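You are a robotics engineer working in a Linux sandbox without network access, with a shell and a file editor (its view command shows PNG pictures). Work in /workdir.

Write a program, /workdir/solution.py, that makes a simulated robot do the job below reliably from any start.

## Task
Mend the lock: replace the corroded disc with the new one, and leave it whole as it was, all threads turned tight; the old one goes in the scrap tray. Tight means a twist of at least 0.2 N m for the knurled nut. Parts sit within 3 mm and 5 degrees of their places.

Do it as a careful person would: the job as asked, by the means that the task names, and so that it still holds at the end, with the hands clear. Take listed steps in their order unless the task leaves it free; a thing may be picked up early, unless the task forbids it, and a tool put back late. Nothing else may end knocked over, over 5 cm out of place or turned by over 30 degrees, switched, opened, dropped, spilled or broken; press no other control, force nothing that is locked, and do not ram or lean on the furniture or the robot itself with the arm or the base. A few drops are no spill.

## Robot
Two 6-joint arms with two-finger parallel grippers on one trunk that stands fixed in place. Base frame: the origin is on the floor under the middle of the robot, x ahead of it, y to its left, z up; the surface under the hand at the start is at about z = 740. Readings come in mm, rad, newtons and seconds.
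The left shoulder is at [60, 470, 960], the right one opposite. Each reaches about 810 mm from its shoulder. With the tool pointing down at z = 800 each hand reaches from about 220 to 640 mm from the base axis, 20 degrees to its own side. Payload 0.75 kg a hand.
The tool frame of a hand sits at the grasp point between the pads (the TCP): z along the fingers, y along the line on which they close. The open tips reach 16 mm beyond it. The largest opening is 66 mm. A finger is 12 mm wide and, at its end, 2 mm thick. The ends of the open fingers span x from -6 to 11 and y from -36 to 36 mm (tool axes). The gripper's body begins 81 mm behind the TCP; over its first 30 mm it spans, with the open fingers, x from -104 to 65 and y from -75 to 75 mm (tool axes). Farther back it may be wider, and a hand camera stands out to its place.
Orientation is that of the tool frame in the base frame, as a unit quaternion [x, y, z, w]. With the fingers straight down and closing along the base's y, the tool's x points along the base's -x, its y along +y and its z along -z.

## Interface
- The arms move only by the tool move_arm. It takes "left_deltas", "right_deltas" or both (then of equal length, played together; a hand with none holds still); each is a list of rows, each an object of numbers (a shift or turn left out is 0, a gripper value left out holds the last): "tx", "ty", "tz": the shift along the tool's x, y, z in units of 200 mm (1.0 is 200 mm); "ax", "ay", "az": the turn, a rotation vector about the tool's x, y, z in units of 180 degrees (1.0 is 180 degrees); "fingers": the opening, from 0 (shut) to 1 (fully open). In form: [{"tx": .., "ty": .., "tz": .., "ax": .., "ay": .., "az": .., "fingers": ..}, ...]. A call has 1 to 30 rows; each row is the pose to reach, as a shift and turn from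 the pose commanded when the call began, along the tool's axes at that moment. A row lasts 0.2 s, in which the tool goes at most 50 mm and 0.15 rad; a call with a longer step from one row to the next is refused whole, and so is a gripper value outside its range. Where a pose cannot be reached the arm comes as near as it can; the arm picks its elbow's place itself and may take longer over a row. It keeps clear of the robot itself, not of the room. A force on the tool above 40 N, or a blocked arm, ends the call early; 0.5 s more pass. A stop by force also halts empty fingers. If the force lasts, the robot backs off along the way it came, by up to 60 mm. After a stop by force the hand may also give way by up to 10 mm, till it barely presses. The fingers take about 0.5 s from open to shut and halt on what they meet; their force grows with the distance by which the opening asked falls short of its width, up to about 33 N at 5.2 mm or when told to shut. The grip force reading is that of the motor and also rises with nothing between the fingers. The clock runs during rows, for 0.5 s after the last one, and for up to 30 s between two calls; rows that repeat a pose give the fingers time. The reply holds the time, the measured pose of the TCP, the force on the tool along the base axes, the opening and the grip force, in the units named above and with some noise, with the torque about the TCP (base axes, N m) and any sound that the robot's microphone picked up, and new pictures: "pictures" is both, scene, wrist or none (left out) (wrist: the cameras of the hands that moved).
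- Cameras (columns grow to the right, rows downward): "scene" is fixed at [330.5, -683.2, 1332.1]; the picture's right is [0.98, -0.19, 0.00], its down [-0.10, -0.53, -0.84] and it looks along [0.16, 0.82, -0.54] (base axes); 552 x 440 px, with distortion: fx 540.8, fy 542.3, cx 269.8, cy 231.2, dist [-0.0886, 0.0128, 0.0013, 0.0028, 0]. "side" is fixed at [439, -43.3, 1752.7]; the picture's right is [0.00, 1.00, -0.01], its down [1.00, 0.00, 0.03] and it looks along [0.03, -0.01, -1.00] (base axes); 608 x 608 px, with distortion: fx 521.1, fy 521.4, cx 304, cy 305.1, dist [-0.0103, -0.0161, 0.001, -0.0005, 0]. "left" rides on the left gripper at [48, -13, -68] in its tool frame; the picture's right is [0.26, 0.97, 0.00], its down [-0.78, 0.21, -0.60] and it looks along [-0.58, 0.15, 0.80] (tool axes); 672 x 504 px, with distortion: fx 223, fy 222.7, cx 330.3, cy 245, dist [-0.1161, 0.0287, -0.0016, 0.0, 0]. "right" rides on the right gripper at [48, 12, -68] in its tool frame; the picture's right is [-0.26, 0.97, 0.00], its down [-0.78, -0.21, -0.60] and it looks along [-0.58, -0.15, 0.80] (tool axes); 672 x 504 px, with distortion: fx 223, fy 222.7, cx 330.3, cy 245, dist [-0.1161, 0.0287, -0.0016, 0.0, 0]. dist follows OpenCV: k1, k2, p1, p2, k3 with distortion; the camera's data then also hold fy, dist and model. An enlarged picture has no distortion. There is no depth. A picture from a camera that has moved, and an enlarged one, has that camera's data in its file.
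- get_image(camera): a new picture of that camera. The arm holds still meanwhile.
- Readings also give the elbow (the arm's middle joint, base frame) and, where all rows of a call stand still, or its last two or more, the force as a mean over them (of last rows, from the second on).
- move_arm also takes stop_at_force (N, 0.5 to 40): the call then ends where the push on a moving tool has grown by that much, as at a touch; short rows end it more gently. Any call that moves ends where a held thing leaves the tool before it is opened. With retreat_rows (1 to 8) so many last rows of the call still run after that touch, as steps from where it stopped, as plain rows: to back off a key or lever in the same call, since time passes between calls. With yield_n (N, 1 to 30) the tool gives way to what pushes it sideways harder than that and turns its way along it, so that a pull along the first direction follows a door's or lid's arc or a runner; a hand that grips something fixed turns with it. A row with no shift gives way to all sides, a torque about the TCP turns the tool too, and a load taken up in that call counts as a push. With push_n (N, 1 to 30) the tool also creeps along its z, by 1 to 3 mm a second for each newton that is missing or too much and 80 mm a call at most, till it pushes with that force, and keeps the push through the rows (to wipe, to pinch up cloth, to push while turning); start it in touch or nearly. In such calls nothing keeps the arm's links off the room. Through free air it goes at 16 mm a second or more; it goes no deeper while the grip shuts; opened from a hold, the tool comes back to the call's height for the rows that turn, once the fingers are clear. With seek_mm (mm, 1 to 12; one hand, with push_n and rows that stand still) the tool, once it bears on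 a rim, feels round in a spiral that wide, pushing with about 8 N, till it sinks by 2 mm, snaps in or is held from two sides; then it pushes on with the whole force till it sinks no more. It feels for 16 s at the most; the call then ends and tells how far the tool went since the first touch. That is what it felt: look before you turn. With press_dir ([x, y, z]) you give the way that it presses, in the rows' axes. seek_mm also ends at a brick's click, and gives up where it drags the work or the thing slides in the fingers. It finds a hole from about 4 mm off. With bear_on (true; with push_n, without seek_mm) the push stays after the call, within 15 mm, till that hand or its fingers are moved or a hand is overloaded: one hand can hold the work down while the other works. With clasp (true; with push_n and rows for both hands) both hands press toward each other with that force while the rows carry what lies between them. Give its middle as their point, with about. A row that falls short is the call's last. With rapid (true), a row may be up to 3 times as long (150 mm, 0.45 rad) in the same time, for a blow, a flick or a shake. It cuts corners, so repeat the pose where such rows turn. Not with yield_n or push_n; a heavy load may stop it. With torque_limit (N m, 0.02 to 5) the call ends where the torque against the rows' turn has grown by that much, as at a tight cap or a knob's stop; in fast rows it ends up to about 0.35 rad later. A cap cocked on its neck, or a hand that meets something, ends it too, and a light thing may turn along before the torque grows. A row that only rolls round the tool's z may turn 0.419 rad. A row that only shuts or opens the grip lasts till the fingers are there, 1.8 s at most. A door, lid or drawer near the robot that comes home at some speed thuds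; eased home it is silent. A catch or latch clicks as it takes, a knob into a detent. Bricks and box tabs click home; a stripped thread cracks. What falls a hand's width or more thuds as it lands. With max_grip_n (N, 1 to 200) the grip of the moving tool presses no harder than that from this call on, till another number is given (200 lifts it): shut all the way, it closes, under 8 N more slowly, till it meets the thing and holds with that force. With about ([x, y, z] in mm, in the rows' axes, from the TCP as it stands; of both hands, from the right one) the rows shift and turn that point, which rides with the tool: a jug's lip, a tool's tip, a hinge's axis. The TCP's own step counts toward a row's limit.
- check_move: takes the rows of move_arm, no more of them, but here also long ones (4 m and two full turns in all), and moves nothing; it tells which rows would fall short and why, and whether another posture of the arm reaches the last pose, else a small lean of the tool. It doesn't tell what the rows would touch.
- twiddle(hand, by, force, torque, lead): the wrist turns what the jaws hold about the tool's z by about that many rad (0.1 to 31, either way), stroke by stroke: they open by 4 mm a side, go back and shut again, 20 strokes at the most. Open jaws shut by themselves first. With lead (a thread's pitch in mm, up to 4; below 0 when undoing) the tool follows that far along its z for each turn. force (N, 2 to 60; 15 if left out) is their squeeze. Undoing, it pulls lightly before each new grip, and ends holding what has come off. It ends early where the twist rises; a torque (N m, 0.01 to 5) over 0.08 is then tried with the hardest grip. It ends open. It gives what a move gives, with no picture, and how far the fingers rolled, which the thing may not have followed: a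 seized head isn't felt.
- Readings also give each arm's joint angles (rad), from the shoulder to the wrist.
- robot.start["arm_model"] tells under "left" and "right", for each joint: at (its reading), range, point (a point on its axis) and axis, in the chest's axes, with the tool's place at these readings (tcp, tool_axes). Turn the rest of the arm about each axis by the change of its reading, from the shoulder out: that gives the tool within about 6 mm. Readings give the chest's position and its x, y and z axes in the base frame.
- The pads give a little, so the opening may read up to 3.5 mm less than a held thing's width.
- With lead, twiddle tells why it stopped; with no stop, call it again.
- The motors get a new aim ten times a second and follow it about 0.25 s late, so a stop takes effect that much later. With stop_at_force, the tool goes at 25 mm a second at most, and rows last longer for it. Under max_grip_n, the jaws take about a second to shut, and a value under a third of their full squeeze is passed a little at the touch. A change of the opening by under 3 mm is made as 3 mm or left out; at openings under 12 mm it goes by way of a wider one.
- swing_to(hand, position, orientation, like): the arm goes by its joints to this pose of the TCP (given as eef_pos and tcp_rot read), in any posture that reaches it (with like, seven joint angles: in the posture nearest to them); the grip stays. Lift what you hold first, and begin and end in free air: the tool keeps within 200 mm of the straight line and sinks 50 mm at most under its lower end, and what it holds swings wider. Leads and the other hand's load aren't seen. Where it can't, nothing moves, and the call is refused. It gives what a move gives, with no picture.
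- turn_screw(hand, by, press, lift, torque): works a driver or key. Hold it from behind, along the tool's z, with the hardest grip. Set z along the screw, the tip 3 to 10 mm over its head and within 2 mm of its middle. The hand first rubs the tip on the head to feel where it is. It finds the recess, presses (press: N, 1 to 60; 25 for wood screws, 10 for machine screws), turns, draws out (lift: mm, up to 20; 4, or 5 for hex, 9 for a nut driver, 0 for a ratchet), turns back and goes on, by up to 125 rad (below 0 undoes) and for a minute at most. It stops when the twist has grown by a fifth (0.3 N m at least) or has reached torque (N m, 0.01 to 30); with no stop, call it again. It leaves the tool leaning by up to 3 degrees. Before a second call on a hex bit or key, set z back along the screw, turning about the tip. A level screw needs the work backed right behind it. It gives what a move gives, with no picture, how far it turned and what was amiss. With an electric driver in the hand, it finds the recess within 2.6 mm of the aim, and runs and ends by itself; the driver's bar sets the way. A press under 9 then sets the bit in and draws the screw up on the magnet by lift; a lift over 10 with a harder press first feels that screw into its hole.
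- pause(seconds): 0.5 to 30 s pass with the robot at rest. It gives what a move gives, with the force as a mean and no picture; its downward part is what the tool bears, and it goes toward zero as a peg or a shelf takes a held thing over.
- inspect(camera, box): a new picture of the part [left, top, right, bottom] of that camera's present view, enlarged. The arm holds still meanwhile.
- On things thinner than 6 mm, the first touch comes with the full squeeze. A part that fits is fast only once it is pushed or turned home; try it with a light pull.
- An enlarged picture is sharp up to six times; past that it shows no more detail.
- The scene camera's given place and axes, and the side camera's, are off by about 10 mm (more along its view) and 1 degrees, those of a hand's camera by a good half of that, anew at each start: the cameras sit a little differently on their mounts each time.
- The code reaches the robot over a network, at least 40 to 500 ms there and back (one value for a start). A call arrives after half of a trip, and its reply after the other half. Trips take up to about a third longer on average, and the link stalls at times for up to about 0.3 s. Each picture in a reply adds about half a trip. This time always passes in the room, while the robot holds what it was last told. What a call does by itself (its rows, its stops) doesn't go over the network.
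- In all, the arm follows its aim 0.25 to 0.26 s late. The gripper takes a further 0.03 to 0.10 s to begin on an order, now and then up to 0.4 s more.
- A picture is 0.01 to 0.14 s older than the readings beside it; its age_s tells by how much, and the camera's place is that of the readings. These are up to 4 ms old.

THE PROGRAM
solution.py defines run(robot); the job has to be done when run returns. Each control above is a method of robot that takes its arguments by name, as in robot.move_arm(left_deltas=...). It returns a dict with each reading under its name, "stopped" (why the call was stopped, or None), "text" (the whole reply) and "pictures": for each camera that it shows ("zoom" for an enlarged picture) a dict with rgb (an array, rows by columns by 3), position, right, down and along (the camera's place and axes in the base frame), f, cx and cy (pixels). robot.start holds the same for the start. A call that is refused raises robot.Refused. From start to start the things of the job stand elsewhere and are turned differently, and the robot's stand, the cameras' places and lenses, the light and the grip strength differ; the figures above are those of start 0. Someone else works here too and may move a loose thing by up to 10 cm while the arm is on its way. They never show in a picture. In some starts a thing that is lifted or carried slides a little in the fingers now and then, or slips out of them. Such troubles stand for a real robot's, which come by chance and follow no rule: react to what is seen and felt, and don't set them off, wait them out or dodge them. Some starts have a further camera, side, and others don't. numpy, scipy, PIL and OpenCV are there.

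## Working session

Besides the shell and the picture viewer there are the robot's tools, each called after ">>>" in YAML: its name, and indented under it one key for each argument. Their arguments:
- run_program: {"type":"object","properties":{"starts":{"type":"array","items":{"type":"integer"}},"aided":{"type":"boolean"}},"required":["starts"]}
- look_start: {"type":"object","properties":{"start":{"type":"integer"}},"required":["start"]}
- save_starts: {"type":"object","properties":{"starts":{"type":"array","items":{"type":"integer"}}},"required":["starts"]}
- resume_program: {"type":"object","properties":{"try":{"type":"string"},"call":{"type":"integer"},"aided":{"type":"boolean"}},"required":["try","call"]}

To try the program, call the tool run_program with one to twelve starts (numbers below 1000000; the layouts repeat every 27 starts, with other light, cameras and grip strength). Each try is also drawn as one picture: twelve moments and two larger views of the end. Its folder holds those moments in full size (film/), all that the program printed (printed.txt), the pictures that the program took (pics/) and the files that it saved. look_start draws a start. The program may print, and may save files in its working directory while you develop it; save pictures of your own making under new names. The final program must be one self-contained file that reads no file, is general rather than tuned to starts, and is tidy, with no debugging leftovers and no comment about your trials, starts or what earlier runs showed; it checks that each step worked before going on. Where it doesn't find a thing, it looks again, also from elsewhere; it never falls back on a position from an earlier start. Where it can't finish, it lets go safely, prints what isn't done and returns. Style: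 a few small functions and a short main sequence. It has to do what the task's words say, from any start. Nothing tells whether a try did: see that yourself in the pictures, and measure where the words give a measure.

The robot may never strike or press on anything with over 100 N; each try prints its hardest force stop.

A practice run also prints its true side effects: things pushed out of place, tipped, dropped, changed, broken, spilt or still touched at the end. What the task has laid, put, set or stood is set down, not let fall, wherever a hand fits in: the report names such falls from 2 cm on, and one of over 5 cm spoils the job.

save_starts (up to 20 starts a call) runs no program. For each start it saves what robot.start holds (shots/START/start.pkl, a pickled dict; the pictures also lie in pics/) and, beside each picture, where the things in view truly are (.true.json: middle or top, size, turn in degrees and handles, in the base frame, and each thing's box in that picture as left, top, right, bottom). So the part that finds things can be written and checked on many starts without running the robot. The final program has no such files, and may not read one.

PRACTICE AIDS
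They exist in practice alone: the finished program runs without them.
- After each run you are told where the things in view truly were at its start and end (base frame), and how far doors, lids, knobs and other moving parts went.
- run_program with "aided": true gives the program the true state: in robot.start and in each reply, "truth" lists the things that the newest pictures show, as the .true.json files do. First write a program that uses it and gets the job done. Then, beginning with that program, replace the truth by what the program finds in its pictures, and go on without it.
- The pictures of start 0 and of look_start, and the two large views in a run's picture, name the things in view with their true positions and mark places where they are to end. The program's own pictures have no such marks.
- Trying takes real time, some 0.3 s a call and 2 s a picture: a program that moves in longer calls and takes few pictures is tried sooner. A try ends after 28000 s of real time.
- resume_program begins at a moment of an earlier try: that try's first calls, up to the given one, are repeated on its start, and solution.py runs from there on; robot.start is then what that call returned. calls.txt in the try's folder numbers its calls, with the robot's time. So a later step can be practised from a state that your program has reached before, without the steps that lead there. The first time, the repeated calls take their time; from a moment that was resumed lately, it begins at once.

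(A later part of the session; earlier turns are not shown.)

```bash
cd /workdir && md5sum solution.py bak/final_043.py && cp -r src bak/src_049 && ls src && wc -l src/* solution.py && cat mk.sh final.py
```

```text
f6215edaaf04f2324a604c26de0889f3  solution.py
f6215edaaf04f2324a604c26de0889f3  bak/final_043.py
bench.py
chain.py
chart.py
dev2.py
devlog.py
e0.py
e1.py
e10.py
e11.py
e12.py
e13.py
e14.py
e15.py
e16.py
e17.py
e18.py
e19.py
e2.py
e3.py
e4.py
e5.py
e6.py
e7.py
e8.py
e9.py
edges.py
exp_base.py
geo.py
hand.py
job.py
marks.py
parts.py
x1.py
x2.py
   352 src/bench.py
    55 src/chain.py
   100 src/chart.py
    78 src/dev2.py
    39 src/devlog.py
    14 src/e0.py
    19 src/e1.py
    37 src/e10.py
    18 src/e11.py
    26 src/e12.py
    20 src/e13.py
    20 src/e14.py
     9 src/e15.py
    21 src/e16.py
    16 src/e17.py
    28 src/e18.py
    12 src/e19.py
    19 src/e2.py
    31 src/e3.py
    44 src/e4.py
    10 src/e5.py
    15 src/e6.py
    22 src/e7.py
    21 src/e8.py
    10 src/e9.py
   170 src/edges.py
    37 src/exp_base.py
   103 src/geo.py
   316 src/hand.py
   546 src/job.py
    57 src/marks.py
   185 src/parts.py
    14 src/x1.py
    25 src/x2.py
  1818 solution.py
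  4307 total
#!/bin/bash
# dev build; extra arguments are lines appended
cd /workdir/src; cat geo.py edges.py marks.py parts.py chart.py chain.py hand.py bench.py job.py dev2.py > ../solution.py
for l in "$@"; do echo "$l" >> ../solution.py; done
python3 -m pyflakes ../solution.py 2>/dev/null | grep -v redefinition; python3 -m py_compile ../solution.py
# builds the finished solution.py from src, without the development lines
import re,ast,sys
HEAD='''"""Mends the lock: takes it apart, swaps the corroded disc for the new one, and puts it together again.

The hands' cameras fit models of the lock and its parts to their pictures, which also corrects the readings of the
soft arms. Each step is checked by sight or by feel, and tried again where it has not worked. Units: mm, rad, N.
"""
'''
TITLES=dict(edges='Fitting outlines to pictures',marks='Numerals and fingertips',parts='The lock and its parts',chart='Charts of the table',
            chain='The arms',bench='The bench',job='The job')
out=HEAD
for name in 'geo edges marks parts chart chain hand bench job'.split():
    text=''.join(l for l in open(f'src/{name}.py') if not l.rstrip().endswith('# DEV')).strip('\n')
    out+=('' if name=='geo' else '\n\n')+(f'# ---- {TITLES[name]} ----\n\n' if name in TITLES else '')+text+'\n'
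path=sys.argv[1] if len(sys.argv)>1 else 'solution.py'
open(path,'w').write(out); tree=ast.parse(out)
import builtins,collections
loads=collections.Counter([n.id for n in ast.walk(tree) if isinstance(n,ast.Name) and isinstance(n.ctx,ast.Load)]+[n.attr for n in ast.walk(tree) if isinstance(n,ast.Attribute) and isinstance(n.ctx,ast.Load)])
stores={n.id for n in ast.walk(tree) if isinstance(n,ast.Name) and isinstance(n.ctx,ast.Store)}|{n.name for n in ast.walk(tree) if isinstance(n,(ast.FunctionDef,ast.ClassDef,ast.ExceptHandler))}|{n.arg for n in ast.walk(tree) if isinstance(n,ast.arg)}|{a.asname or a.name for n in ast.walk(tree) if isinstance(n,(ast.Import,ast.ImportFrom)) for a in n.names}
attrs={n.attr for n in ast.walk(tree) if isinstance(n,ast.Attribute) and isinstance(n.ctx,ast.Store)}
print('unused',[s for s in stores|attrs if s and not loads[s] and s not in('_','__init__','run')])
print('undefined',{n.id for n in ast.walk(tree) if isinstance(n,ast.Name) and n.id not in stores and not hasattr(builtins,n.id)})
for f in ast.walk(tree):
    if isinstance(f,ast.FunctionDef):
        L={n.id for n in ast.walk(f) if isinstance(n,ast.Name) and isinstance(n.ctx,ast.Load)}
        U=({n.id for n in ast.walk(f) if isinstance(n,ast.Name) and isinstance(n.ctx,ast.Store)}|{a.arg for a in f.args.args})-L-{'_','self'}
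        if U: print('unused in',f.name,U)
        if f.end_lineno-f.lineno>24: print('long',f.name,f.end_lineno-f.lineno+1)
lines=out.split('\n'); print(len(lines),'lines')
for k,l in enumerate(lines):
    if len(l)>120: print(k+1,len(l),l.strip()[:70])
```

```bash
cd /workdir && cat src/job.py
```

```text
TIGHT, PITCH = 0.48, 1.0
# Half the roll of the hand in a stroke; a stroke takes the nut from one of its flats to another.
HALF_STROKES = (1.19, 0.8, 0.4)
# Shifts (mm, mm, rad) by which a part is tried on its pin again where it has caught on the tip.
DITHERS = [(0, 0, 0)] * 3 + [(1.2 * np.cos(a), 1.2 * np.sin(a), 0.008 * np.sin(2.5 * a)) for a in np.arange(6) * 2.4]


def close_on(hand, part):
    hand.grip(0)
    if not part.kind.width - 5.5 < hand.opening < part.kind.width + 1.5:
        part.fallen = True
        raise Trouble(f"the fingers did not close on the {part.kind.name}")
    hand.part, hand.load = part, inverse(hand.now) @ part.place
    hand.load[1, 3] = 0


def let_go(hand, rise=22):
    opening, hand.part = hand.part.kind.opening, None
    hand.grip(opening)
    hand.move(raised(hand.now, rise + 8), pace=8, free=False)
    hand.move(raised(hand.now, -6), pace=8)


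def lift(bench, hand):
    """Lifts what the hand has taken straight up, and sees that it has come along."""
    hand.move(raised(hand.now, 32), pace=5, free=False)
    bench.rise(hand)
    hand.part.fitted = False
    hand.see_load()


def set_down(hand, place):
    part, goal = hand.part, place @ inverse(hand.load)
    hand.move(raised(goal, 18 if part.fallen else 7), pace=12)
    hand.lower(raised(goal, -14))
    lies = hand.now @ hand.load
    part.place = upright((*lies[:2, 3], place[2, 3]), yaw_of(lies))
    SAY('set down', part.kind.name, gap(place, lies)[:3], hand.force)  # DEV
    let_go(hand)


def park(bench, hand):
    """Sets what the hand holds down on the table, where that is seen to be bare."""
    for _ in range(4):
        place = bench.parking_place(hand)
        bench.travel(hand, place @ inverse(hand.load))
        near = covered(placed([hand.part.kind.proper.bulk(15)], place))
        taken = near & (cv2.medianBlur(votes([bench.chart(hand)], *BARE), 5) < 0)
        if taken.sum() < 12:
            return set_down(hand, place)
        SAY('TAKEN', taken.sum())  # DEV
        bench.bare &= ~taken
    raise Trouble(f"there is no bare place for the {hand.part.kind.name}")


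def table_grasp(bench, part):
    """The effort, the hand and the grasp for a loose part, and whether these are as wanted or merely get hold of it."""
    obstacles, options = bench.obstacles(part), []
    yaws = np.arange(0, 360, 15) if part.kind.righted and not part.kind.oblong else [0]
    for yaw, (hand, grasp) in itertools.product(yaws, bench.wanted(part)):
        place = part.place @ upright((0, 0, 0), np.radians(yaw))
        options.append((bench.effort(hand, place @ grasp, part.kind.opening, obstacles), place, hand, grasp))
    effort, place, hand, grasp = min(options, key=lambda option: option[0])
    if effort < 8:
        part.place = place
        return effort, hand, grasp, True
    headings = part.kind.headings + tuple(range(-180, 180, 6)) * (not part.kind.oblong)
    return *bench.easiest(part.kind, part.place, bench.hands, headings, obstacles), False


def lies_between(bench, hand, part, grasp):
    """Whether a long part lies in the open fingers as meant; they would close on it anywhere along its length."""
    found = bench.examine(hand, part, part.place, 16, 0.5, part.fallen)
    return found and np.linalg.norm(gap(hand.now, part.place @ grasp)[:2]) < 10


def land_on(bench, hand, part, grasp):
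    """Brings the open fingers down round a loose part, measuring it on the way. Tells whether they got there."""
    bench.travel(hand, part.place @ grasp, part.kind.opening)
    for height, reach in ((60, 16), (28, 8), (28, 8), (28, 8)):
        hand.move(part.place @ raised(grasp, height))
        askew, least = part.fallen and part is bench.cover, 0.45 if part.kind.righted else 0.55
        if not any(bench.examine(hand, part, part.place, *way, askew) for way in ((reach, least), (2.2 * reach, 0.65))):
            bench.search(part)
            return False
        part.place = raised(part.place, max(bench.table - 6 - part.place[2, 3], 0))
        goal = part.place @ grasp
        off = gap(hand.now, part.place @ raised(grasp, height))
        if abs(off[5]) > 0.2 or clearance(goal, part.kind.opening, bench.obstacles(part)) < -4:
            return False
        if height < 30 and np.linalg.norm(off[:2]) < 3.5:
            hand.move(part.place @ raised(grasp, 1), pace=7)
            hand.lower(goal)
            SAY('landed', gap(goal, hand.now)[:3])  # DEV
            if np.linalg.norm(gap(hand.now, goal)[:3]) < 4:
                return part is not bench.cover or lies_between(bench, hand, part, grasp)
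    return False


def way_out(bench, part):
    """The shift over the table that makes a part easy to take and pushes it against the fewest things."""
    obstacles, options = bench.obstacles(part), [(np.inf, None)]
    taken = covered(obstacles + bench.backdrop) & ~covered(placed([part.kind.bulk(10)], part.place))
    corners = carried(part.place, part.kind.bulk(5).corners)
    for length, yaw in itertools.product((50, 80), np.radians(np.arange(0, 360, 30))):
        way = pose(length * turn(UP * yaw)[0])
        swept = covered([Solid(np.vstack([corners, carried(way, corners)]))])
        effort = bench.easiest(part.kind, way @ part.place, bench.hands, obstacles=obstacles)[0]
        options.append((effort + length / 20 + taken[swept].sum() / 4, way))
    effort, way = min(options, key=lambda option: option[0])
    SAY('way out', effort, way is not None and way[:2, 3])  # DEV
    if way is None:
        raise Trouble(f"no hand gets at the {part.kind.name}")
    return way


def off_plinth(place):
    return pose((max(0, NEAREST - place[0, 3]), 0, 0)) @ place


def slide_out(bench, part):
    """Sets the shut fingers on top of a part that no hand gets round, and slides it to where one does."""
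    top = replace(part.kind, hold=part.kind.size[2], opening=0, headings=KNOB.headings)
    place = part.place = off_plinth(part.place)
    way = way_out(bench, part)
    hand, touch = bench.best_grasp(top, place, bench.hands, (), bench.obstacles(part), [way @ place])
    bench.travel(hand, place @ touch, 0)
    hand.move(raised(place @ touch, 60))
    if bench.examine(hand, part, place, 22) and np.linalg.norm(gap(place, part.place)[:2]) < 35:
        goal = off_plinth(pose(gap(place, part.place)[:3]) @ place @ touch)
        hand.move(raised(goal, 10), pace=8)
        hand.lower(raised(goal, -12))
        pressing = raised(hand.now, -4)
        SAY('touched', gap(goal, hand.now)[:3], hand.force, NEAR(hand.robot, part.kind.name, hand.now[:3, 3]))  # DEV
        hand.move(pressing, way @ pressing, pace=5, free=False)
        SAY('slid', hand.now[:3, 3], hand.force, NEAR(hand.robot, part.kind.name, hand.now[:3, 3]))  # DEV
        part.place = way @ part.place
    bench.search(part)


def pick_up(bench, part):
    """Takes a loose part, following it where it has moved. Returns the hand, and the grasp if that is as wanted."""
    if part.fallen:
        bench.search(part)
    for _ in range(6):
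        effort, hand, grasp, wanted = table_grasp(bench, part)
        SAY('table grasp', effort, hand.side, wanted)  # DEV
        if np.isinf(effort):
            slide_out(bench, part)
        elif land_on(bench, hand, part, grasp):
            close_on(hand, part)
            lift(bench, hand)
            return hand, grasp if wanted else None
    raise Trouble(f"the {part.kind.name} can't be taken")


def fetch(bench, part):
    """Gets a loose part into the hand that puts it on; rights it or sets it down anew where that is needed."""
    for _ in range(8):
        hand, grasp = pick_up(bench, part)
        kind = part.kind
        if grasp is not None and kind.righted is None:
            part.fallen = False
            return hand
        if grasp is not None:
            tumbled = pose(UP * kind.size[2] / 2, turn([0, TUMBLE, 0])) @ pose(-UP * kind.righted.size[2] / 2)
            part.kind, hand.load = kind.righted, inverse(grasp) @ tumbled
        park(bench, hand)
    raise Trouble(f"the {part.kind.name} can't be taken the right way")


def come_over(bench, hand, part, goal, opening=None):
    """Takes the hand to above this pose at a part's seat, and gets its bearings from the lock.

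    From over the nut too little of the lock shows, so there the hand first looks from over the nearest spindle.
    """
    if part is bench.nut:
        seat = bench.seat(bench.knobs[-1])
        come_over(bench, hand, bench.knobs[-1], seat @ bench.best_grasp(KNOB, seat, [hand])[1], opening)
    bench.travel(hand, goal, opening)
    if part is not bench.nut:
        bench.sight(hand, part, rough=True)


def go_by_nut(bench, hand, seen):
    """Takes the nut, whose place on its stud is known, as the hand's landmark."""
    bench.nut.place = bench.on_pin(bench.nut)
    hand.correct(pose(gap(seen, bench.nut.place)[:3]) @ hand.now, hand.read)


def on_seat(bench, hand, part):
    """Looks at a part on its pin from close above. Returns how far it is from its place, or None if it is not there."""
    if part is not bench.nut:
        bench.sight(hand, part)
    place = bench.on_pin(part)
    part.place = place @ upright((0, 0, 0), gap(place, part.place)[5])
    found, off = bench.examine(hand, part, part.place, 7), gap(place, part.place)
    if not found or np.linalg.norm(off[:2]) > (7 if part is bench.nut else 4):
        return None
    if part is bench.nut:
        go_by_nut(bench, hand, part.place)
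    return off


def grip_on_lock(bench, part):
    """Takes hold of a part on its pin. Returns the hand, or None where the part is not there."""
    hand, grasp = bench.fitting(part)
    goal = bench.on_pin(part) @ grasp
    come_over(bench, hand, part, goal, part.kind.opening)
    hand.move(raised(goal, 24), pace=12)
    if on_seat(bench, hand, part) is None:
        part.fitted, part.fallen = False, True
        return None
    goal = raised(goal, max(0, gap(bench.on_pin(part), part.place)[2]))
    for attempt in range(3):
        if attempt:
            hand.move(raised(goal, 24), pace=8, free=False)
        hand.move(raised(goal, 1), pace=7)
        (on_seat if part is bench.nut else Bench.sight)(bench, hand, part)
        if np.linalg.norm(gap(hand.now, goal)[:2]) < 2.2 and hand.now[2, 3] > goal[2, 3] - 3:
            break
    hand.lower(goal)
    SAY('landed', gap(goal, hand.now)[:3])  # DEV
    part.error, part.fallen = hand.error, False
    close_on(hand, part)
    return hand


def off_seat(bench, hand):
    """How far the held part is from its seat, as seen. The cover hides the lock, so there the joints tell."""
    if hand.part.kind is not COVER:
        bench.sight(hand, hand.part)
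    if not hand.see_load():
        raise Trouble(f"the {hand.part.kind.name} does not lie in the fingers as it should")
    off = gap(bench.seat(hand.part), hand.now @ hand.load)
    SAY('off seat', off[:3], np.degrees(off[3:]), hand.force, TRUTH(hand))  # DEV
    return off


def nut_pose(bench, roll):
    return bench.on_pin(bench.nut) @ upright((0, 0, 0), roll) @ bench.fitting(bench.nut)[1]


def strokes(bench, hand, way):
    """Sets the open fingers round the nut again and again, and gives the pose to turn it to."""
    for half in HALF_STROKES:
        if np.isfinite([hand.strain(nut_pose(bench, roll)) for roll in (-half, half)]).all():
            break
    else:
        raise Trouble("the hand can't turn the nut")
    aside = np.zeros(3)
    while True:
        hand.grip(NUT.opening)
        hand.move(nut_pose(bench, -way * half), spin=0.22, rapid=True)
        bench.nut.lift += way * half / np.pi * PITCH
        end = pose(aside) @ nut_pose(bench, way * half)
        yield raised(end, -0.7)
        aside = np.clip(aside + 0.5 * gap(end, hand.now)[:3], -5, 5)
        SAY('stroke', round(bench.nut.lift, 1), gap(end, hand.now)[:3], aside, hand.opening, hand.torque[2], TRUTH(hand))  # DEV


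def spin(hand, end, force=200):
    hand.grip(0, force)
    hand.move(end, spin=0.2, rapid=True, free=False)


def unscrew(bench, hand):
    """Undoes the nut till it comes along with the hand."""
    nut = bench.nut
    for _ in range(6):
        for end in strokes(bench, hand, 1):
            spin(hand, end)
            if nut.lift > NUT.rest + 0.2:
                break
        hand.grip(NUT.opening)
        hand.move(nut_pose(bench, -0.5), spin=0.22, rapid=True)
        spin(hand, raised(nut_pose(bench, 0), -0.7))
        hand.load = inverse(hand.now) @ bench.on_pin(nut)
        if hand.see_load():
            go_by_nut(bench, hand, hand.now @ hand.load)
        nut.lift = NUT.rest
        if not hand.tug():
            return
        nut.lift -= 0.5
    raise Trouble("the nut does not come off")


def tighten(hand, end):
    """Turns the nut on with the hardest grip, a little at a time. Tells whether it has become tight."""
    hand.grip(0)
    twists = [0.0] * 10
    for aim in hand.aims_along(hand.course([end], 5, 0.045)):
        hand.send([aim])
        twists.append(hand.torque[2])
        SAY('tighten', hand.torque[2], round((hand.aim - hand.joints)[5] * 1e3), hand.opening, TRUTH(hand))  # DEV
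        if (twists[-1] > TIGHT and twists[-2] > 0.15) or np.mean(twists[-10:]) > 0.65 * TIGHT:
            hand.send([np.r_[hand.aim[:5], hand.joints[5]]])
            return True
    return False


def screw_down(bench, hand):
    """Runs the nut down its thread with a light grip, and the last of the way slowly, till it is tight."""
    for end in strokes(bench, hand, -1):
        if bench.nut.lift > 0.15:
            spin(hand, end, 8)
        elif tighten(hand, end):
            bench.nut.lift = 0.0
            return
        elif bench.nut.lift < -2.5:
            bench.nut.lift = 0.0
            raise Trouble("the nut does not run down tight")


def press(hand, most):
    """Presses the held part down harder and harder, up to this force, and eases off. Tells whether it snapped in."""
    easy = hand.aim
    for _ in range(most // 2):
        hand.push_down(4)
        SAY('press', hand.force, 'snap' in hand.text)  # DEV
        snapped = "snap" in hand.text
        if snapped or hand.force[2] > most:
            break
    hand.send(np.linspace(hand.aim, easy, 4)[1:])
    return snapped


def carrying(bench, hand, height, shift):
    """The hand's pose with the held part this high over its seat, and shifted (mm, mm, rad)."""
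    return bench.seat(hand.part) @ upright((*shift[:2], height), shift[2]) @ inverse(hand.load)


def hover(bench, hand, shift):
    """Measures where the held part is, and brings it to just over the tip of its pin."""
    catch = hand.part.kind.catch
    for _ in range(3):
        hand.move(carrying(bench, hand, catch + 26, shift), pace=8, free=False)
        hand.move(carrying(bench, hand, catch + 16, shift), pace=8)
        if np.linalg.norm(off_seat(bench, hand)[3:5]) < np.radians(1.2):
            break
    hand.move(carrying(bench, hand, catch + 3, shift), pace=4)
    SAY('hover', gap(carrying(bench, hand, catch + 3, shift), hand.now)[:3], hand.force, TRUTH(hand))  # DEV


def slide_on(bench, hand):
    """Lowers the held part over its pin as far as it goes easily. Tells whether it has snapped home already."""
    part, kind, aside, snapped = hand.part, hand.part.kind, np.zeros(3), False
    for shift in DITHERS:
        hover(bench, hand, aside + shift)
        hand.lower(carrying(bench, hand, kind.rest - 5, aside))
        off = off_seat(bench, hand)
        if kind.rest + 2.5 <= off[2] < kind.catch - 0.3 and np.linalg.norm(off[:2]) < 1.8:
            snapped = press(hand, 12)
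            hand.lower(carrying(bench, hand, kind.rest - 5, aside))
            off = off_seat(bench, hand)
        if off[2] < kind.rest + 2.5:
            part.fitted, part.place = True, hand.now @ hand.load
            return snapped
        aside[:2] = np.clip(aside[:2] - 0.4 * (off[:2] @ bench.lock[:2, :2] - shift[:2]), -1.5, 1.5)
    raise Trouble(f"the {kind.name} does not go on its pin")


def start_thread(bench, hand):
    """Feels the held nut onto its stud and turns it a little, till a tug shows that the thread has caught."""
    nut = bench.nut
    for _ in range(5):
        come_over(bench, hand, nut, bench.seat(nut) @ inverse(hand.load))
        hover(bench, hand, np.zeros(3))
        hand.seek()
        lies = hand.now @ hand.load
        off = gap(bench.seat(nut), lies)
        SAY('sought', off[:3], hand.force, TRUTH(hand))  # DEV
        if np.linalg.norm(off[:2]) < 8:
            hand.move(lies @ upright(-UP, -0.8) @ inverse(hand.load), spin=0.12, free=False)
        nut.fitted = hand.tug()
        hand.aim = hand.easy_aim(hand.joints)
        if nut.fitted:
            nut.lift, nut.place = NUT.rest - 0.8 / (2 * np.pi) * PITCH, bench.on_pin(nut)
            return
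    raise Trouble("the nut does not catch its thread")


def take_off(bench, part):
    """Gets a part off the lock, or from where it has fallen. Returns the hand that holds it."""
    hand = grip_on_lock(bench, part) if part.fitted else None
    if hand is None:
        return fetch(bench, part)
    if part.kind is NUT:
        unscrew(bench, hand)
    lift(bench, hand)
    return hand


def set_aside(bench, part):
    if part.fitted or part.fallen:
        park(bench, take_off(bench, part))


def put_on(bench, part):
    """Puts a disc, the cover or a knob on the lock, presses a knob home, and sees that the part sits as it should."""
    if part.fitted:
        set_aside(bench, part)
    hand = fetch(bench, part)
    goal = bench.seat(part) @ inverse(hand.load)
    if part is bench.cover:
        bench.travel(hand, goal)
        hand.error = part.error
    else:
        come_over(bench, hand, part, goal)
    home = slide_on(bench, hand) or part.kind is not KNOB or press(hand, 30)
    let_go(hand)
    off = on_seat(bench, hand, part)
    SAY('CHECK', part.kind.name, off is not None, *([] if off is None else [off[:3], np.degrees(off[5]).round(1)]), home)  # DEV
    if off is None or off[2] > (2 if home else 0.6) or abs(off[5]) > np.radians(3.5):
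        raise Trouble(f"the {part.kind.name} does not sit right")


def screw_on(bench):
    """Starts the nut on its stud, turns it tight, and sees that it is down on the cover."""
    nut = bench.nut
    if not nut.fitted:
        hand = fetch(bench, nut)
        start_thread(bench, hand)
        let_go(hand)
    hand = grip_on_lock(bench, nut)
    if hand is None:
        raise Trouble("the nut is not on its stud")
    screw_down(bench, hand)
    let_go(hand)
    off = on_seat(bench, hand, nut)
    SAY('CHECK', 'nut', off is not None, *([] if off is None else [off[:3], 0]), True)  # DEV
    if off is None or off[2] > 2.5:
        set_aside(bench, nut)
        raise Trouble("the nut does not come down on the cover")


def tell_discs(bench):
    """Tells the corroded disc from the sound ones: it is green."""
    middle = bench.discs[1]
    hand, grasp = bench.fitting(middle)
    bench.travel(hand, raised(bench.seat(middle) @ grasp, 80), DISC.opening)
    bench.sight(hand, middle, rough=True)
    view = hand.look(carried(bench.seat(middle), block(25, 70, 0, 12)))
    greens = []
    for part in bench.discs:
        points = carried(inverse(hand.eye) @ bench.seat(part), drum((11, 9)))
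        clear = ~hidden(points, hand.fingers())
        colours = view.sample(view.pixels(points)[None])[0, clear]
        greens.append(np.median(np.log(colours[:, 1] / colours[:, 0])) if clear.sum() > 8 else -1)
    SAY('greens', np.array(greens))  # DEV
    if max(greens) < np.median(greens) + 0.15:
        raise Trouble("none of the discs looks corroded")
    bench.old_disc = bench.discs[np.argmax(greens)]
    bench.old_disc.kind, bench.old_disc.fitting, bench.new_disc.offset = OLD_DISC, None, bench.old_disc.offset


def scrap(bench):
    """Lays the corroded disc in the middle of the tray."""
    part, tray = bench.old_disc, bench.tray
    hand = take_off(bench, part)
    for _ in range(5):
        places = [raised(tray.place, TRAY_FLOOR) @ upright((0, 0, 0), yaw) for yaw in np.radians(np.arange(0, 360, 10))]
        obstacles = bench.obstacles(tray)
        efforts = [bench.effort(hand, place @ inverse(hand.load), DISC.opening, obstacles) for place in places]
        if np.isinf(min(efforts)):
            raise Trouble(f"the {hand.side} hand does not reach the tray")
        place = places[np.argmin(efforts)]
        bench.travel(hand, raised(place @ inverse(hand.load), 120))
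        if not bench.pick_out(tray, [bench.chart(hand)], 0.3):
            bench.search(tray)
        elif np.linalg.norm(gap(place, tray.place)[:2]) < 20:
            break
    else:
        raise Trouble("the tray does not stay in view")
    place[:2, 3] = tray.place[:2, 3]
    set_down(hand, place)
    bench.rise(hand)
    if not bench.pick_out(part, [bench.chart(hand)], 0.6, ["red"]) or np.linalg.norm(gap(place, part.place)[:2]) > 40:
        raise Trouble("the corroded disc is not in the tray")


def recover(bench):
    """After a step has gone wrong: leaves every part on the lock or the table, and the hands empty and clear."""
    for hand in bench.hands:
        part = hand.part
        if part is not None:
            if not hand.holding:
                lies = hand.now @ hand.load
                part.kind, part.fallen = part.kind.proper, True
                part.fitted = part is not bench.cover and np.linalg.norm(gap(bench.seat(part), lies)[:2]) < 12
                part.place = upright((*lies[:2, 3], bench.table + part.fitted * part.offset[2]), yaw_of(lies))
            if part.fitted or not hand.holding:
                hand.part = None
        if hand is bench.busy or hand.adrift:
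            if hand.part is None:
                hand.grip(max(hand.opening + 8, DISC.opening))
            bench.fly(hand, raised(bench.aloft(hand.now), 20 * hand.adrift), pace=10, free=False)
            if hand.adrift:
                hand.swing(hand.easy_aim(hand.joints))
            if hand.part is not None:
                park(bench, hand)


def persist(bench, step, *things):
    """Tries a step several times. Returns None once it has worked, or else what went wrong last."""
    trouble, patience = None, 6
    while patience > 0:
        try:
            if trouble is not None:
                recover(bench)
            step(bench, *things)
            return None
        except (Trouble, ValueError, cv2.error) as error:
            trouble, patience = error, patience - (3 if isinstance(error, Lost) else 1)
            SAY('TROUBLE', error, '' if isinstance(error, Trouble) else 'CRASH ' + __import__('traceback').format_exc())  # DEV
    return trouble


def leave(bench):
    recover(bench)
    for hand in bench.hands:
        bench.rest(hand)


def run(robot):
    bench = Bench(robot)
    steps = [("ready the hands", Bench.wake), ("find the lock, the tray and the new disc", Bench.survey),
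             *[(f"take off knob {k + 1}", set_aside, knob) for k, knob in enumerate(bench.knobs)],
             ("take off the nut", set_aside, bench.nut), ("take off the cover", set_aside, bench.cover),
             ("find the corroded disc", tell_discs), ("lay the corroded disc in the tray", scrap),
             ("put on the new disc", put_on, bench.new_disc), ("put on the cover", put_on, bench.cover),
             ("screw the nut tight", screw_on),
             *[(f"press on knob {k + 1}", put_on, knob) for k, knob in enumerate(bench.knobs)]]
    for count, (_, step, *things) in enumerate(steps):
        if STEP(bench, count, steps): continue  # DEV
        trouble = persist(bench, step, *things)
        if trouble is not None:
            print(f"Gave up: {trouble}. Not done: " + "; ".join(name for name, *_ in steps[count:]) + ".")
            break
    else:
        print("The lock is mended.")
    trouble = persist(bench, leave)
    if trouble is not None:
        print(f"Not done: take the hands away ({trouble}).")
```

```bash
cd /workdir && cat src/bench.py
```

```text
TABLE_GUESS = 740.0
# The hands cross the table this high over it and no farther out than the lane, behind which the leaflet stands.
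CRUISE, LANE = 96.0, 470.0
# The robot's plinth, with a margin that grows with the height, as a hand's lean is less certain than its place.
PLINTH = Solid([(x, y, z) for x, z in ((-200, 700), (180, 700), (196, 842), (-200, 842)) for y in (-650, 650)])
# The shut fingers come no nearer to the robot than this.
NEAREST = 208.0
# Places of the left hand (fingertips, heading, lean); those of the right one mirror them.
HOME, HANDOVER = (310, 240, 740), (310, 30, 740)
RESTS = (((290, 390, 880), 0.0, 0.0), ((260, 260, 900), -0.6, 0.0), ((330, 470, 900), 0.3, 0.0))
LOOKOUTS = (((430, 130, 1030), -0.3, 0.2), ((330, 210, 1030), -0.3, 0.0))
MORE_LOOKOUTS = (((480, 330, 1030), 0.0, 0.25), ((360, 50, 1030), -0.5, 0.1), ((300, 420, 1030), 0.0, 0.0))
LEANS = np.r_[-0.4:-0.05:0.1, 0.1:0.81:0.05]
# A toppled part is taken with one of these headings and leans, and set down with the hand tipped by TUMBLE.
TUMBLING, TUMBLE = ((0.0, -0.66), (np.pi, 0.84)), 1.5


def station(hand, place, heading, lean):
    side = 1 if hand.side == "left" else -1
    return leaning(np.multiply(place, (1, side, 1)), side * heading, lean)


class Thing:
    """A loose thing, or a part of the lock with its seat there."""

    def __init__(self, kind, *offset):
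        self.kind, self.offset = kind, np.array(offset, float)
        self.place = self.fitting = None
        self.error = None               # that of the hand which took it off the lock
        self.fitted = bool(offset)      # it is on its pin
        self.fallen = False             # it may lie any way
        self.lift = 0.0                 # how far it is unscrewed


class Bench:
    """What is known of the table, the lock and the hands, and the ways to find it out."""

    def __init__(self, robot):
        self.hands = [Hand(robot, side) for side in ("left", "right")]
        self.knobs = [Thing(KNOB, 0, y, KNOB_SEAT) for y in SPINDLES]
        self.discs = [Thing(DISC, 0, y, DISC_SEAT) for y in SPINDLES]
        self.nut, self.cover = Thing(NUT, 0, STUD, NUT_SEAT), Thing(COVER, 0, 0, COVER_SEAT)
        self.new_disc, self.tray = Thing(NEW_DISC), Thing(TRAY)
        self.old_disc = self.lock = self.bare = self.busy = None
        self.table, self.backdrop = TABLE_GUESS, []

    def things(self):
        return [*self.knobs, *self.discs, self.nut, self.cover, self.new_disc, self.tray]

    def at_rest(self, but=None):
        held = [but] + [hand.part for hand in self.hands]
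        return [thing for thing in self.things() if thing.place is not None and thing not in held]

    def seat(self, part):
        return self.lock @ pose(part.offset)

    def on_pin(self, part):
        return raised(self.seat(part), np.clip(part.lift, 0, NUT.rest))

    def lock_solids(self, but=None):
        """The lock as it shows now."""
        shut = self.cover.fitted and but is not self.cover
        solids = [WOOD, SHUT, LID] if shut else [WOOD, PLATE, FENCE]
        for y in SPINDLES:
            solids += placed(PIN, pose((0, y, 0)))
        for part in [*self.knobs, self.nut] if shut else [*self.discs, self.new_disc]:
            if part.fitted and part is not but:
                solids += placed(part.kind.body[:3], pose(part.offset + UP * np.clip(part.lift, 0, NUT.rest)))
        return solids

    def obstacles(self, but=None):
        """Plain solids round all that stands on the table, in the room's frame."""
        things = [placed([thing.kind.bulk()], thing.place)[0] for thing in self.at_rest(but)]
        return [PLINTH] + placed(LOCK_BULK, self.lock) + things

    def relief(self):
        """For each cell: the height at which a loose thing would lie there."""
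        heights = np.full(CELLS.shape[:2], self.table)
        for solid in placed([WOOD, SHUT if self.cover.fitted else PLATE], self.lock):
            heights[covered([solid])] = solid.top
        return heights

    def aloft(self, goal):
        """A pose raised to the height for travel, which is greater with the cover, as that may hang askew."""
        height = CRUISE + 35 * any(hand.part is self.cover for hand in self.hands)
        return raised(goal, max(0.0, self.table + height - goal[2, 3]))

    def fly(self, hand, *goals, **options):
        """Goes through free air: straight where the arm's range allows, or else by the joints and higher up."""
        try:
            hand.move(*goals, **options)
        except OutOfRange:
            for goal in (hand.now, goals[-1]):
                hand.swing(hand.easy_aim(hand.joints_for(raised(self.aloft(goal), 50), hand.chain.rest, 80)))
            if options.get("opening") is not None:
                hand.grip(options["opening"])

    def rise(self, hand):
        if hand.now[2, 3] < self.aloft(hand.now)[2, 3] - 8:
            self.fly(hand, self.aloft(hand.now), pace=15, free=False)

    def travel(self, hand, goal, opening=None):
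        """Takes the hand, high over all things, to above this pose; the other hand makes way."""
        if self.busy not in (None, hand):
            self.rest(self.busy)
        self.busy = hand
        self.rise(hand)
        leaving, arriving = ([end] + [pose((LANE - end[0, 3], 0, 0)) @ end] * int(end[0, 3] > LANE + 20)
                             for end in (hand.now, self.aloft(goal)))
        start, end = leaving[-1], arriving[-1]
        roll = hand.twist(end) - hand.twist(start) + yaw_of(hand.swivel(start).T @ hand.swivel(end))
        halfway = [pose((start[:3, 3] + end[:3, 3]) / 2, turn(UP * roll / 2) @ start[:3, :3])] * int(abs(roll) > 2)
        way = leaving[1:] + halfway + arriving[::-1]
        self.fly(hand, *way, opening=opening, pace=25 if hand.part else 35, spin=0.12)
        hand.swing(hand.aim)

    def rest(self, hand):
        self.travel(hand, station(hand, *RESTS[0]))
        self.busy = None

    def wake(self):
        """Brings the hands to rest and has each camera find its fingers."""
        for hand in self.hands:
            for rest in RESTS:
                hand.swing(hand.easy_aim(hand.joints_for(station(hand, *rest), hand.joints)))
                if hand.find_fingers():
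                    break
            else:
                raise Trouble(f"the {hand.side} camera does not see its fingers")

    def lock_in_view(self, hand, view):
        """The hand's pose in the frame of the whole lock, or None where that does not show."""
        best, found = 0.7, None
        for guess in list(knob_rows(view, hand.eye, hand.fingers(), self.table)):
            close = hand.look(carried(guess, block(60, 160, 0, 68)))
            seen, share = fit(close, inverse(hand.eye) @ guess, matcher(close, self.lock_solids(), hand.fingers()),
                              [20] * 3 + [0.08] * 3, (20, 14, 10, 6, 4, 3), (0, 0, 50))
            SAY('lock in view', hand.side, round(share, 2))  # DEV
            if share > best:
                best, found = share, inverse(seen) @ hand.mount
        return found

    def look_round(self):
        """Pictures of the table from both hands; and, of each hand that sees the lock, its pose as read and as seen."""
        pictures, sightings = [], {}
        for hand in self.hands:
            for count, lookout in enumerate(LOOKOUTS + MORE_LOOKOUTS):
                if count >= len(LOOKOUTS) and hand in sightings:
                    break
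                self.travel(hand, station(hand, *lookout))
                pictures.append((hand, hand.read, hand.look()))
                found = None if hand in sightings else self.lock_in_view(hand, pictures[-1][2])
                if found is not None:
                    sightings[hand] = (hand.read, found)
        return pictures, sightings

    def survey(self):
        """Finds the lock, the bare table, the tray and the new disc."""
        pictures, sightings = self.look_round()
        if not sightings:
            raise Trouble("the lock is not to be seen")
        probes = [(0, -60, 0), (0, 0, 0), (0, 60, 0)]
        self.lock = levelled(*(np.vstack([carried(pair[k], probes) for pair in sightings.values()]) for k in (1, 0)))
        self.table = self.lock[2, 3]
        for hand, (read, found) in sightings.items():
            hand.correct(self.lock @ found, read)
            hand.high_error = hand.error
        charts = [chart(view, hand.truly(read) @ inverse(hand.mount), hand.fingers(), self.relief() + 8)
                  for hand, read, view in pictures if hand in sightings]
        self.bare = cv2.medianBlur(votes(charts, *BARE), 5) > 0
        for part in self.things():
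            if part.fitted:
                part.place = self.seat(part)
            elif not self.pick_out(part, charts, 0.5):
                self.search(part)
        self.backdrop = backdrop(charts, self.obstacles(), self.table)
        SAY('backdrop', [(s.corners.min(0)[:2], s.corners.max(0)[1].round()) for s in self.backdrop])  # DEV
        SAY('lock', self.lock[:3, 3], np.degrees(yaw_of(self.lock)), 'disc', self.new_disc.place[:3, 3], 'tray', self.tray.place[:3, 3])  # DEV

    def chart(self, hand):
        view, lock = hand.look(), [WOOD, SHUT if self.cover.fitted else PLATE]
        return chart(view, hand.eye, hand.in_the_way() + [(lock, inverse(hand.eye) @ self.lock)], self.relief() + 8)

    def candidates(self, thing, charts, least, ground, weight):
        """The places where these charts seem to show a thing, the likeliest first."""
        kind, last, heights = thing.kind.proper, thing.place, self.relief()
        merits, yaws = np.swapaxes([likeness(names, kind, ground, weight) for names in charts], 0, 1)
        handicap = np.zeros(CELLS.shape[:2]) if last is None else distances(last) / 1000
        for other in self.at_rest(thing):
            handicap += 9 * (distances(other.place) < 18) * (other.kind.colours == kind.colours)
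        for _ in range(5):
            best = np.unravel_index((merits - handicap).argmax(), merits.shape)
            SAY('candidate', kind.name, round(merits[best], 2), CELLS[best[1:]], 'was', None if last is None else last[:2, 3])  # DEV
            if merits[best] < least:
                return
            yaw = 0.0 if last is None else yaw_of(last)
            yaw += kind.oblong * wrapped(2 * (yaws[best] - yaw)) / 2
            place = upright((*CELLS[best[1:]], heights[best[1:]]), yaw)
            yield place
            handicap += 9 * covered(placed([kind.bulk(10)], place))

    def pick_out(self, thing, charts, least, ground=BARE):
        """Goes by the colours alone to find a thing on these charts; tells whether it is there."""
        place = next(self.candidates(thing, charts, least, ground, 0.3), None)
        if place is not None:
            thing.place = place
        return place is not None

    def lookouts(self, near):
        """Hands and their poses from which to look for a thing: over this place, then all over the table."""
        hands = sorted(self.hands, key=lambda hand: np.linalg.norm(hand.shoulder - near))
        way = (np.maximum(near, (300, -np.inf, 0)) - hands[0].shoulder)[:2]
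        over = hands[0].shoulder[:2] + unit(way) * np.clip(np.linalg.norm(way), 260, 470)
        yield hands[0], leaning((*over, self.table + 240), np.arctan2(way[1], way[0]), 0)
        for lookouts, hand in itertools.product((LOOKOUTS, MORE_LOOKOUTS), hands):
            for lookout in lookouts:
                yield hand, station(hand, *lookout)

    def search(self, thing):
        """Looks for a thing from one lookout after another, and closely at whatever might be it."""
        best = doubtful = 0.6
        for hand, lookout in self.lookouts((self.lock if thing.place is None else thing.place)[:3, 3]):
            self.travel(hand, lookout)
            charts = [self.chart(hand)]
            if thing is self.tray:
                if self.pick_out(thing, charts, 0.5):
                    return
                continue
            for place in self.candidates(thing, charts, 0.3, BARE + ("black", "wood"), 0.6):
                best = max(best, self.examine(hand, thing, place, 14, best, thing.fallen))
                if best > 0.7:
                    return
        if best == doubtful:
            thing.fallen = True
            raise Lost(f"the {thing.kind.name} is not to be seen")

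    def sight(self, hand, part, rough=False):
        """Corrects the hand's idea of where it is, from a picture of the lock round this part's seat."""
        pivot = (0, part.offset[1], 60)
        view = hand.look(np.vstack([carried(self.lock @ pose(pivot), block(45, 60, -30, 8)),
                                    carried(hand.now, block(18, 18, -8))]))
        solids, others = self.lock_solids(hand.part), hand.in_the_way()
        near = [WOOD_BULK] + solids[1:] + [BARE_STUD] * (hand.part is self.nut)
        match = matcher(view, near, others, 50 if SHUT in solids else None)
        start = inverse(hand.eye) @ self.lock
        for reach in (0, 12, 24)[rough:]:
            shifts = lattice((reach, reach, 0.7 * reach), max(1.5, reach / 10))
            seen, _ = best_shift(view, start, outline(solids, start, others), shifts, 4)
            leeway = [10 if reach else 1] * 3 + [0.06 if rough else 0.002] * 3
            seen, share = fit(view, seen, match, leeway, (14, 10, 6, 4, 3)[reach == 0:], pivot)
            NOTE_SIGHT(self, hand, view, seen, share, match, reach)  # DEV
            if share > (0.5 if reach else 0.45):
                return hand.correct(self.lock @ inverse(seen) @ hand.mount, hand.read)
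        raise Trouble("the lock does not look as it should")

    def examine(self, hand, part, place, reach, least=0.55, any_way=False):
        """Measures how a part lies at this place. Returns the share of its outline that shows, or 0 if too small."""
        half = np.minimum(part.kind.proper.size[:2], 45 if part.fitted else np.inf) + reach + 5
        view = hand.look(carried(place, block(*half, 0, 30 if any_way else part.kind.size[2])))
        others = hand.fingers() + [(self.lock_solids(part), inverse(hand.eye) @ self.lock)] * (part is not self.cover)
        start = inverse(hand.eye) @ place
        kind, seen, share = recognise(view, start, part.kind, others, reach, not part.fitted, any_way)
        NOTE_PART(hand, part, kind, place, view, seen, share, others)  # DEV
        if share < least:
            return 0.0
        found, middle = hand.eye @ seen, UP * kind.size[2] / 2
        askew = kind is COVER and found[2, 2] < 0.98
        part.kind, part.place = kind, found if askew else upright(carried(found, middle) - middle, yaw_of(found))
        return share

    def effort(self, hand, goal, opening, obstacles):
        """How awkward and how cramped a pose of the hand is; infinite where it won't do."""
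        strain = hand.strain(self.aloft(goal))
        strain = strain if np.isinf(strain) else max(strain, hand.strain(goal))
        if np.isinf(strain) or not obstacles:
            return strain
        room = clearance(goal, opening, obstacles)
        strain += (max(0, 40 - clearance(goal, opening, self.backdrop)) / 10) ** 2
        return strain + (max(0, 20 - room) / 7) ** 2 + max(0, 5 - room) ** 2 / 3 if room > -1 else np.inf

    def easiest(self, kind, place, hands, headings=(), obstacles=(), onward=()):
        """The least effort with which a thing is taken and brought to the onward places, with the hand and its pose."""
        options = []
        for hand, heading, lean in itertools.product(hands, headings or kind.headings, LEANS):
            grasp = leaning((0, 0, kind.hold), np.radians(heading), lean)
            effort = self.effort(hand, place @ grasp, kind.opening, obstacles) + (lean / 0.3) ** 2 + (lean < 0)
            effort += 4 * (heading not in kind.headings)
            effort += sum(hand.strain(later @ grasp) / 4 for later in onward)
            options.append((effort, hand, grasp))
        return min(options, key=lambda option: option[0])

    def best_grasp(self, kind, *arguments, **options):
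        effort, hand, grasp = self.easiest(kind, *arguments, **options)
        SAY('grasp', kind.name, hand.side, round(effort, 1), np.degrees(yaw_of(-arguments[0] @ grasp)).round(), np.arccos(-grasp[2, 2]).round(2))  # DEV
        if np.isinf(effort):
            raise Trouble(f"no hand gets at the {kind.name}")
        return hand, grasp

    def fitting(self, part):
        """The hand and the grasp with which a part comes off the lock and goes to where it belongs."""
        if part.fitting is None:
            hands, seat = self.hands, self.seat(part)
            turned = [seat @ upright((0, 0, 0), roll) for roll in (-0.9, 0.9) if part is self.nut]
            if part is self.old_disc:
                hands = [min(hands, key=lambda hand: np.linalg.norm(hand.shoulder - self.tray.place[:3, 3]))]
            part.fitting = self.best_grasp(part.kind.proper, seat, hands, part.kind.on_lock, onward=turned)
        return part.fitting

    def wanted(self, part):
        """The hands and grasps that get a loose part on: a quarter turn nearer upright, or to where it belongs."""
        if part.kind.righted is None:
            return [self.fitting(part)]
        middle = UP * part.kind.size[2] / 2
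        return [(hand, leaning(middle, *way) @ pose((0, 0, 3))) for hand in self.hands for way in TUMBLING]

    def best_place(self, kind, uses, near):
        """The roomiest place near by where a thing suits one hand and grasp out of each of these lists, or None."""
        obstacles = self.obstacles()
        free = (self.bare & ~covered(obstacles + self.backdrop)).astype(np.uint8)
        room = cv2.distanceTransform(free, cv2.DIST_L2, 5) * CELL - kind.proper.size[0]
        spine = np.outer(np.linspace(-1, 1, 7), (0, kind.proper.size[1] - kind.proper.size[0], 0))
        costs = distances(near) / 60 + (np.maximum(50 - room, 0) / 12) ** 2 + 99 * (room < 22)
        if kind is COVER and self.new_disc.place[1, 3] < 0:
            costs += 4 * (distances(pose(HANDOVER)) < 150)
        best = (np.inf, None)
        for cell in sorted(map(tuple, np.argwhere(costs[::6, ::6] < 99) * 6), key=costs.__getitem__):
            if costs[cell] > best[0]:
                break
            for yaw in yaw_of(self.lock) + np.radians(np.arange(0, 360, 20)):
                place = upright((*CELLS[cell], self.table), yaw)
                under = ((carried(place, spine)[:, :2] - CELLS[0, 0]) / CELL).astype(int)
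                least = room[tuple(np.clip(under, 0, np.array(room.shape) - 1).T)].min()
                cost = costs[cell] + (max(40 - least, 0) / 12) ** 2 if least >= 22 else np.inf
                for ways in uses:
                    if cost < best[0]:
                        efforts = [self.effort(hand, place @ grasp, kind.opening, obstacles) for hand, grasp in ways]
                        cost += min(efforts) / 2
                best = min(best, (cost, place), key=lambda option: option[0])
        SAY('park', kind.name, round(best[0], 1), best[1] is not None and (best[1][:3, 3], np.degrees(yaw_of(best[1])).round()))  # DEV
        return best[1]

    def parking_place(self, hand):
        """A bare place for what the hand holds, from which it can be taken as wanted if there is one."""
        held, later = [(hand, inverse(hand.load))], self.wanted(hand.part)
        home = station(later[0][0] if len(later) == 1 else hand, HOME, 0, 0)
        for uses in ([held, later], [held]):
            place = self.best_place(hand.part.kind, uses, home)
            if place is not None:
                return place
        raise Trouble(f"there is no room for the {hand.part.kind.name}")
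```

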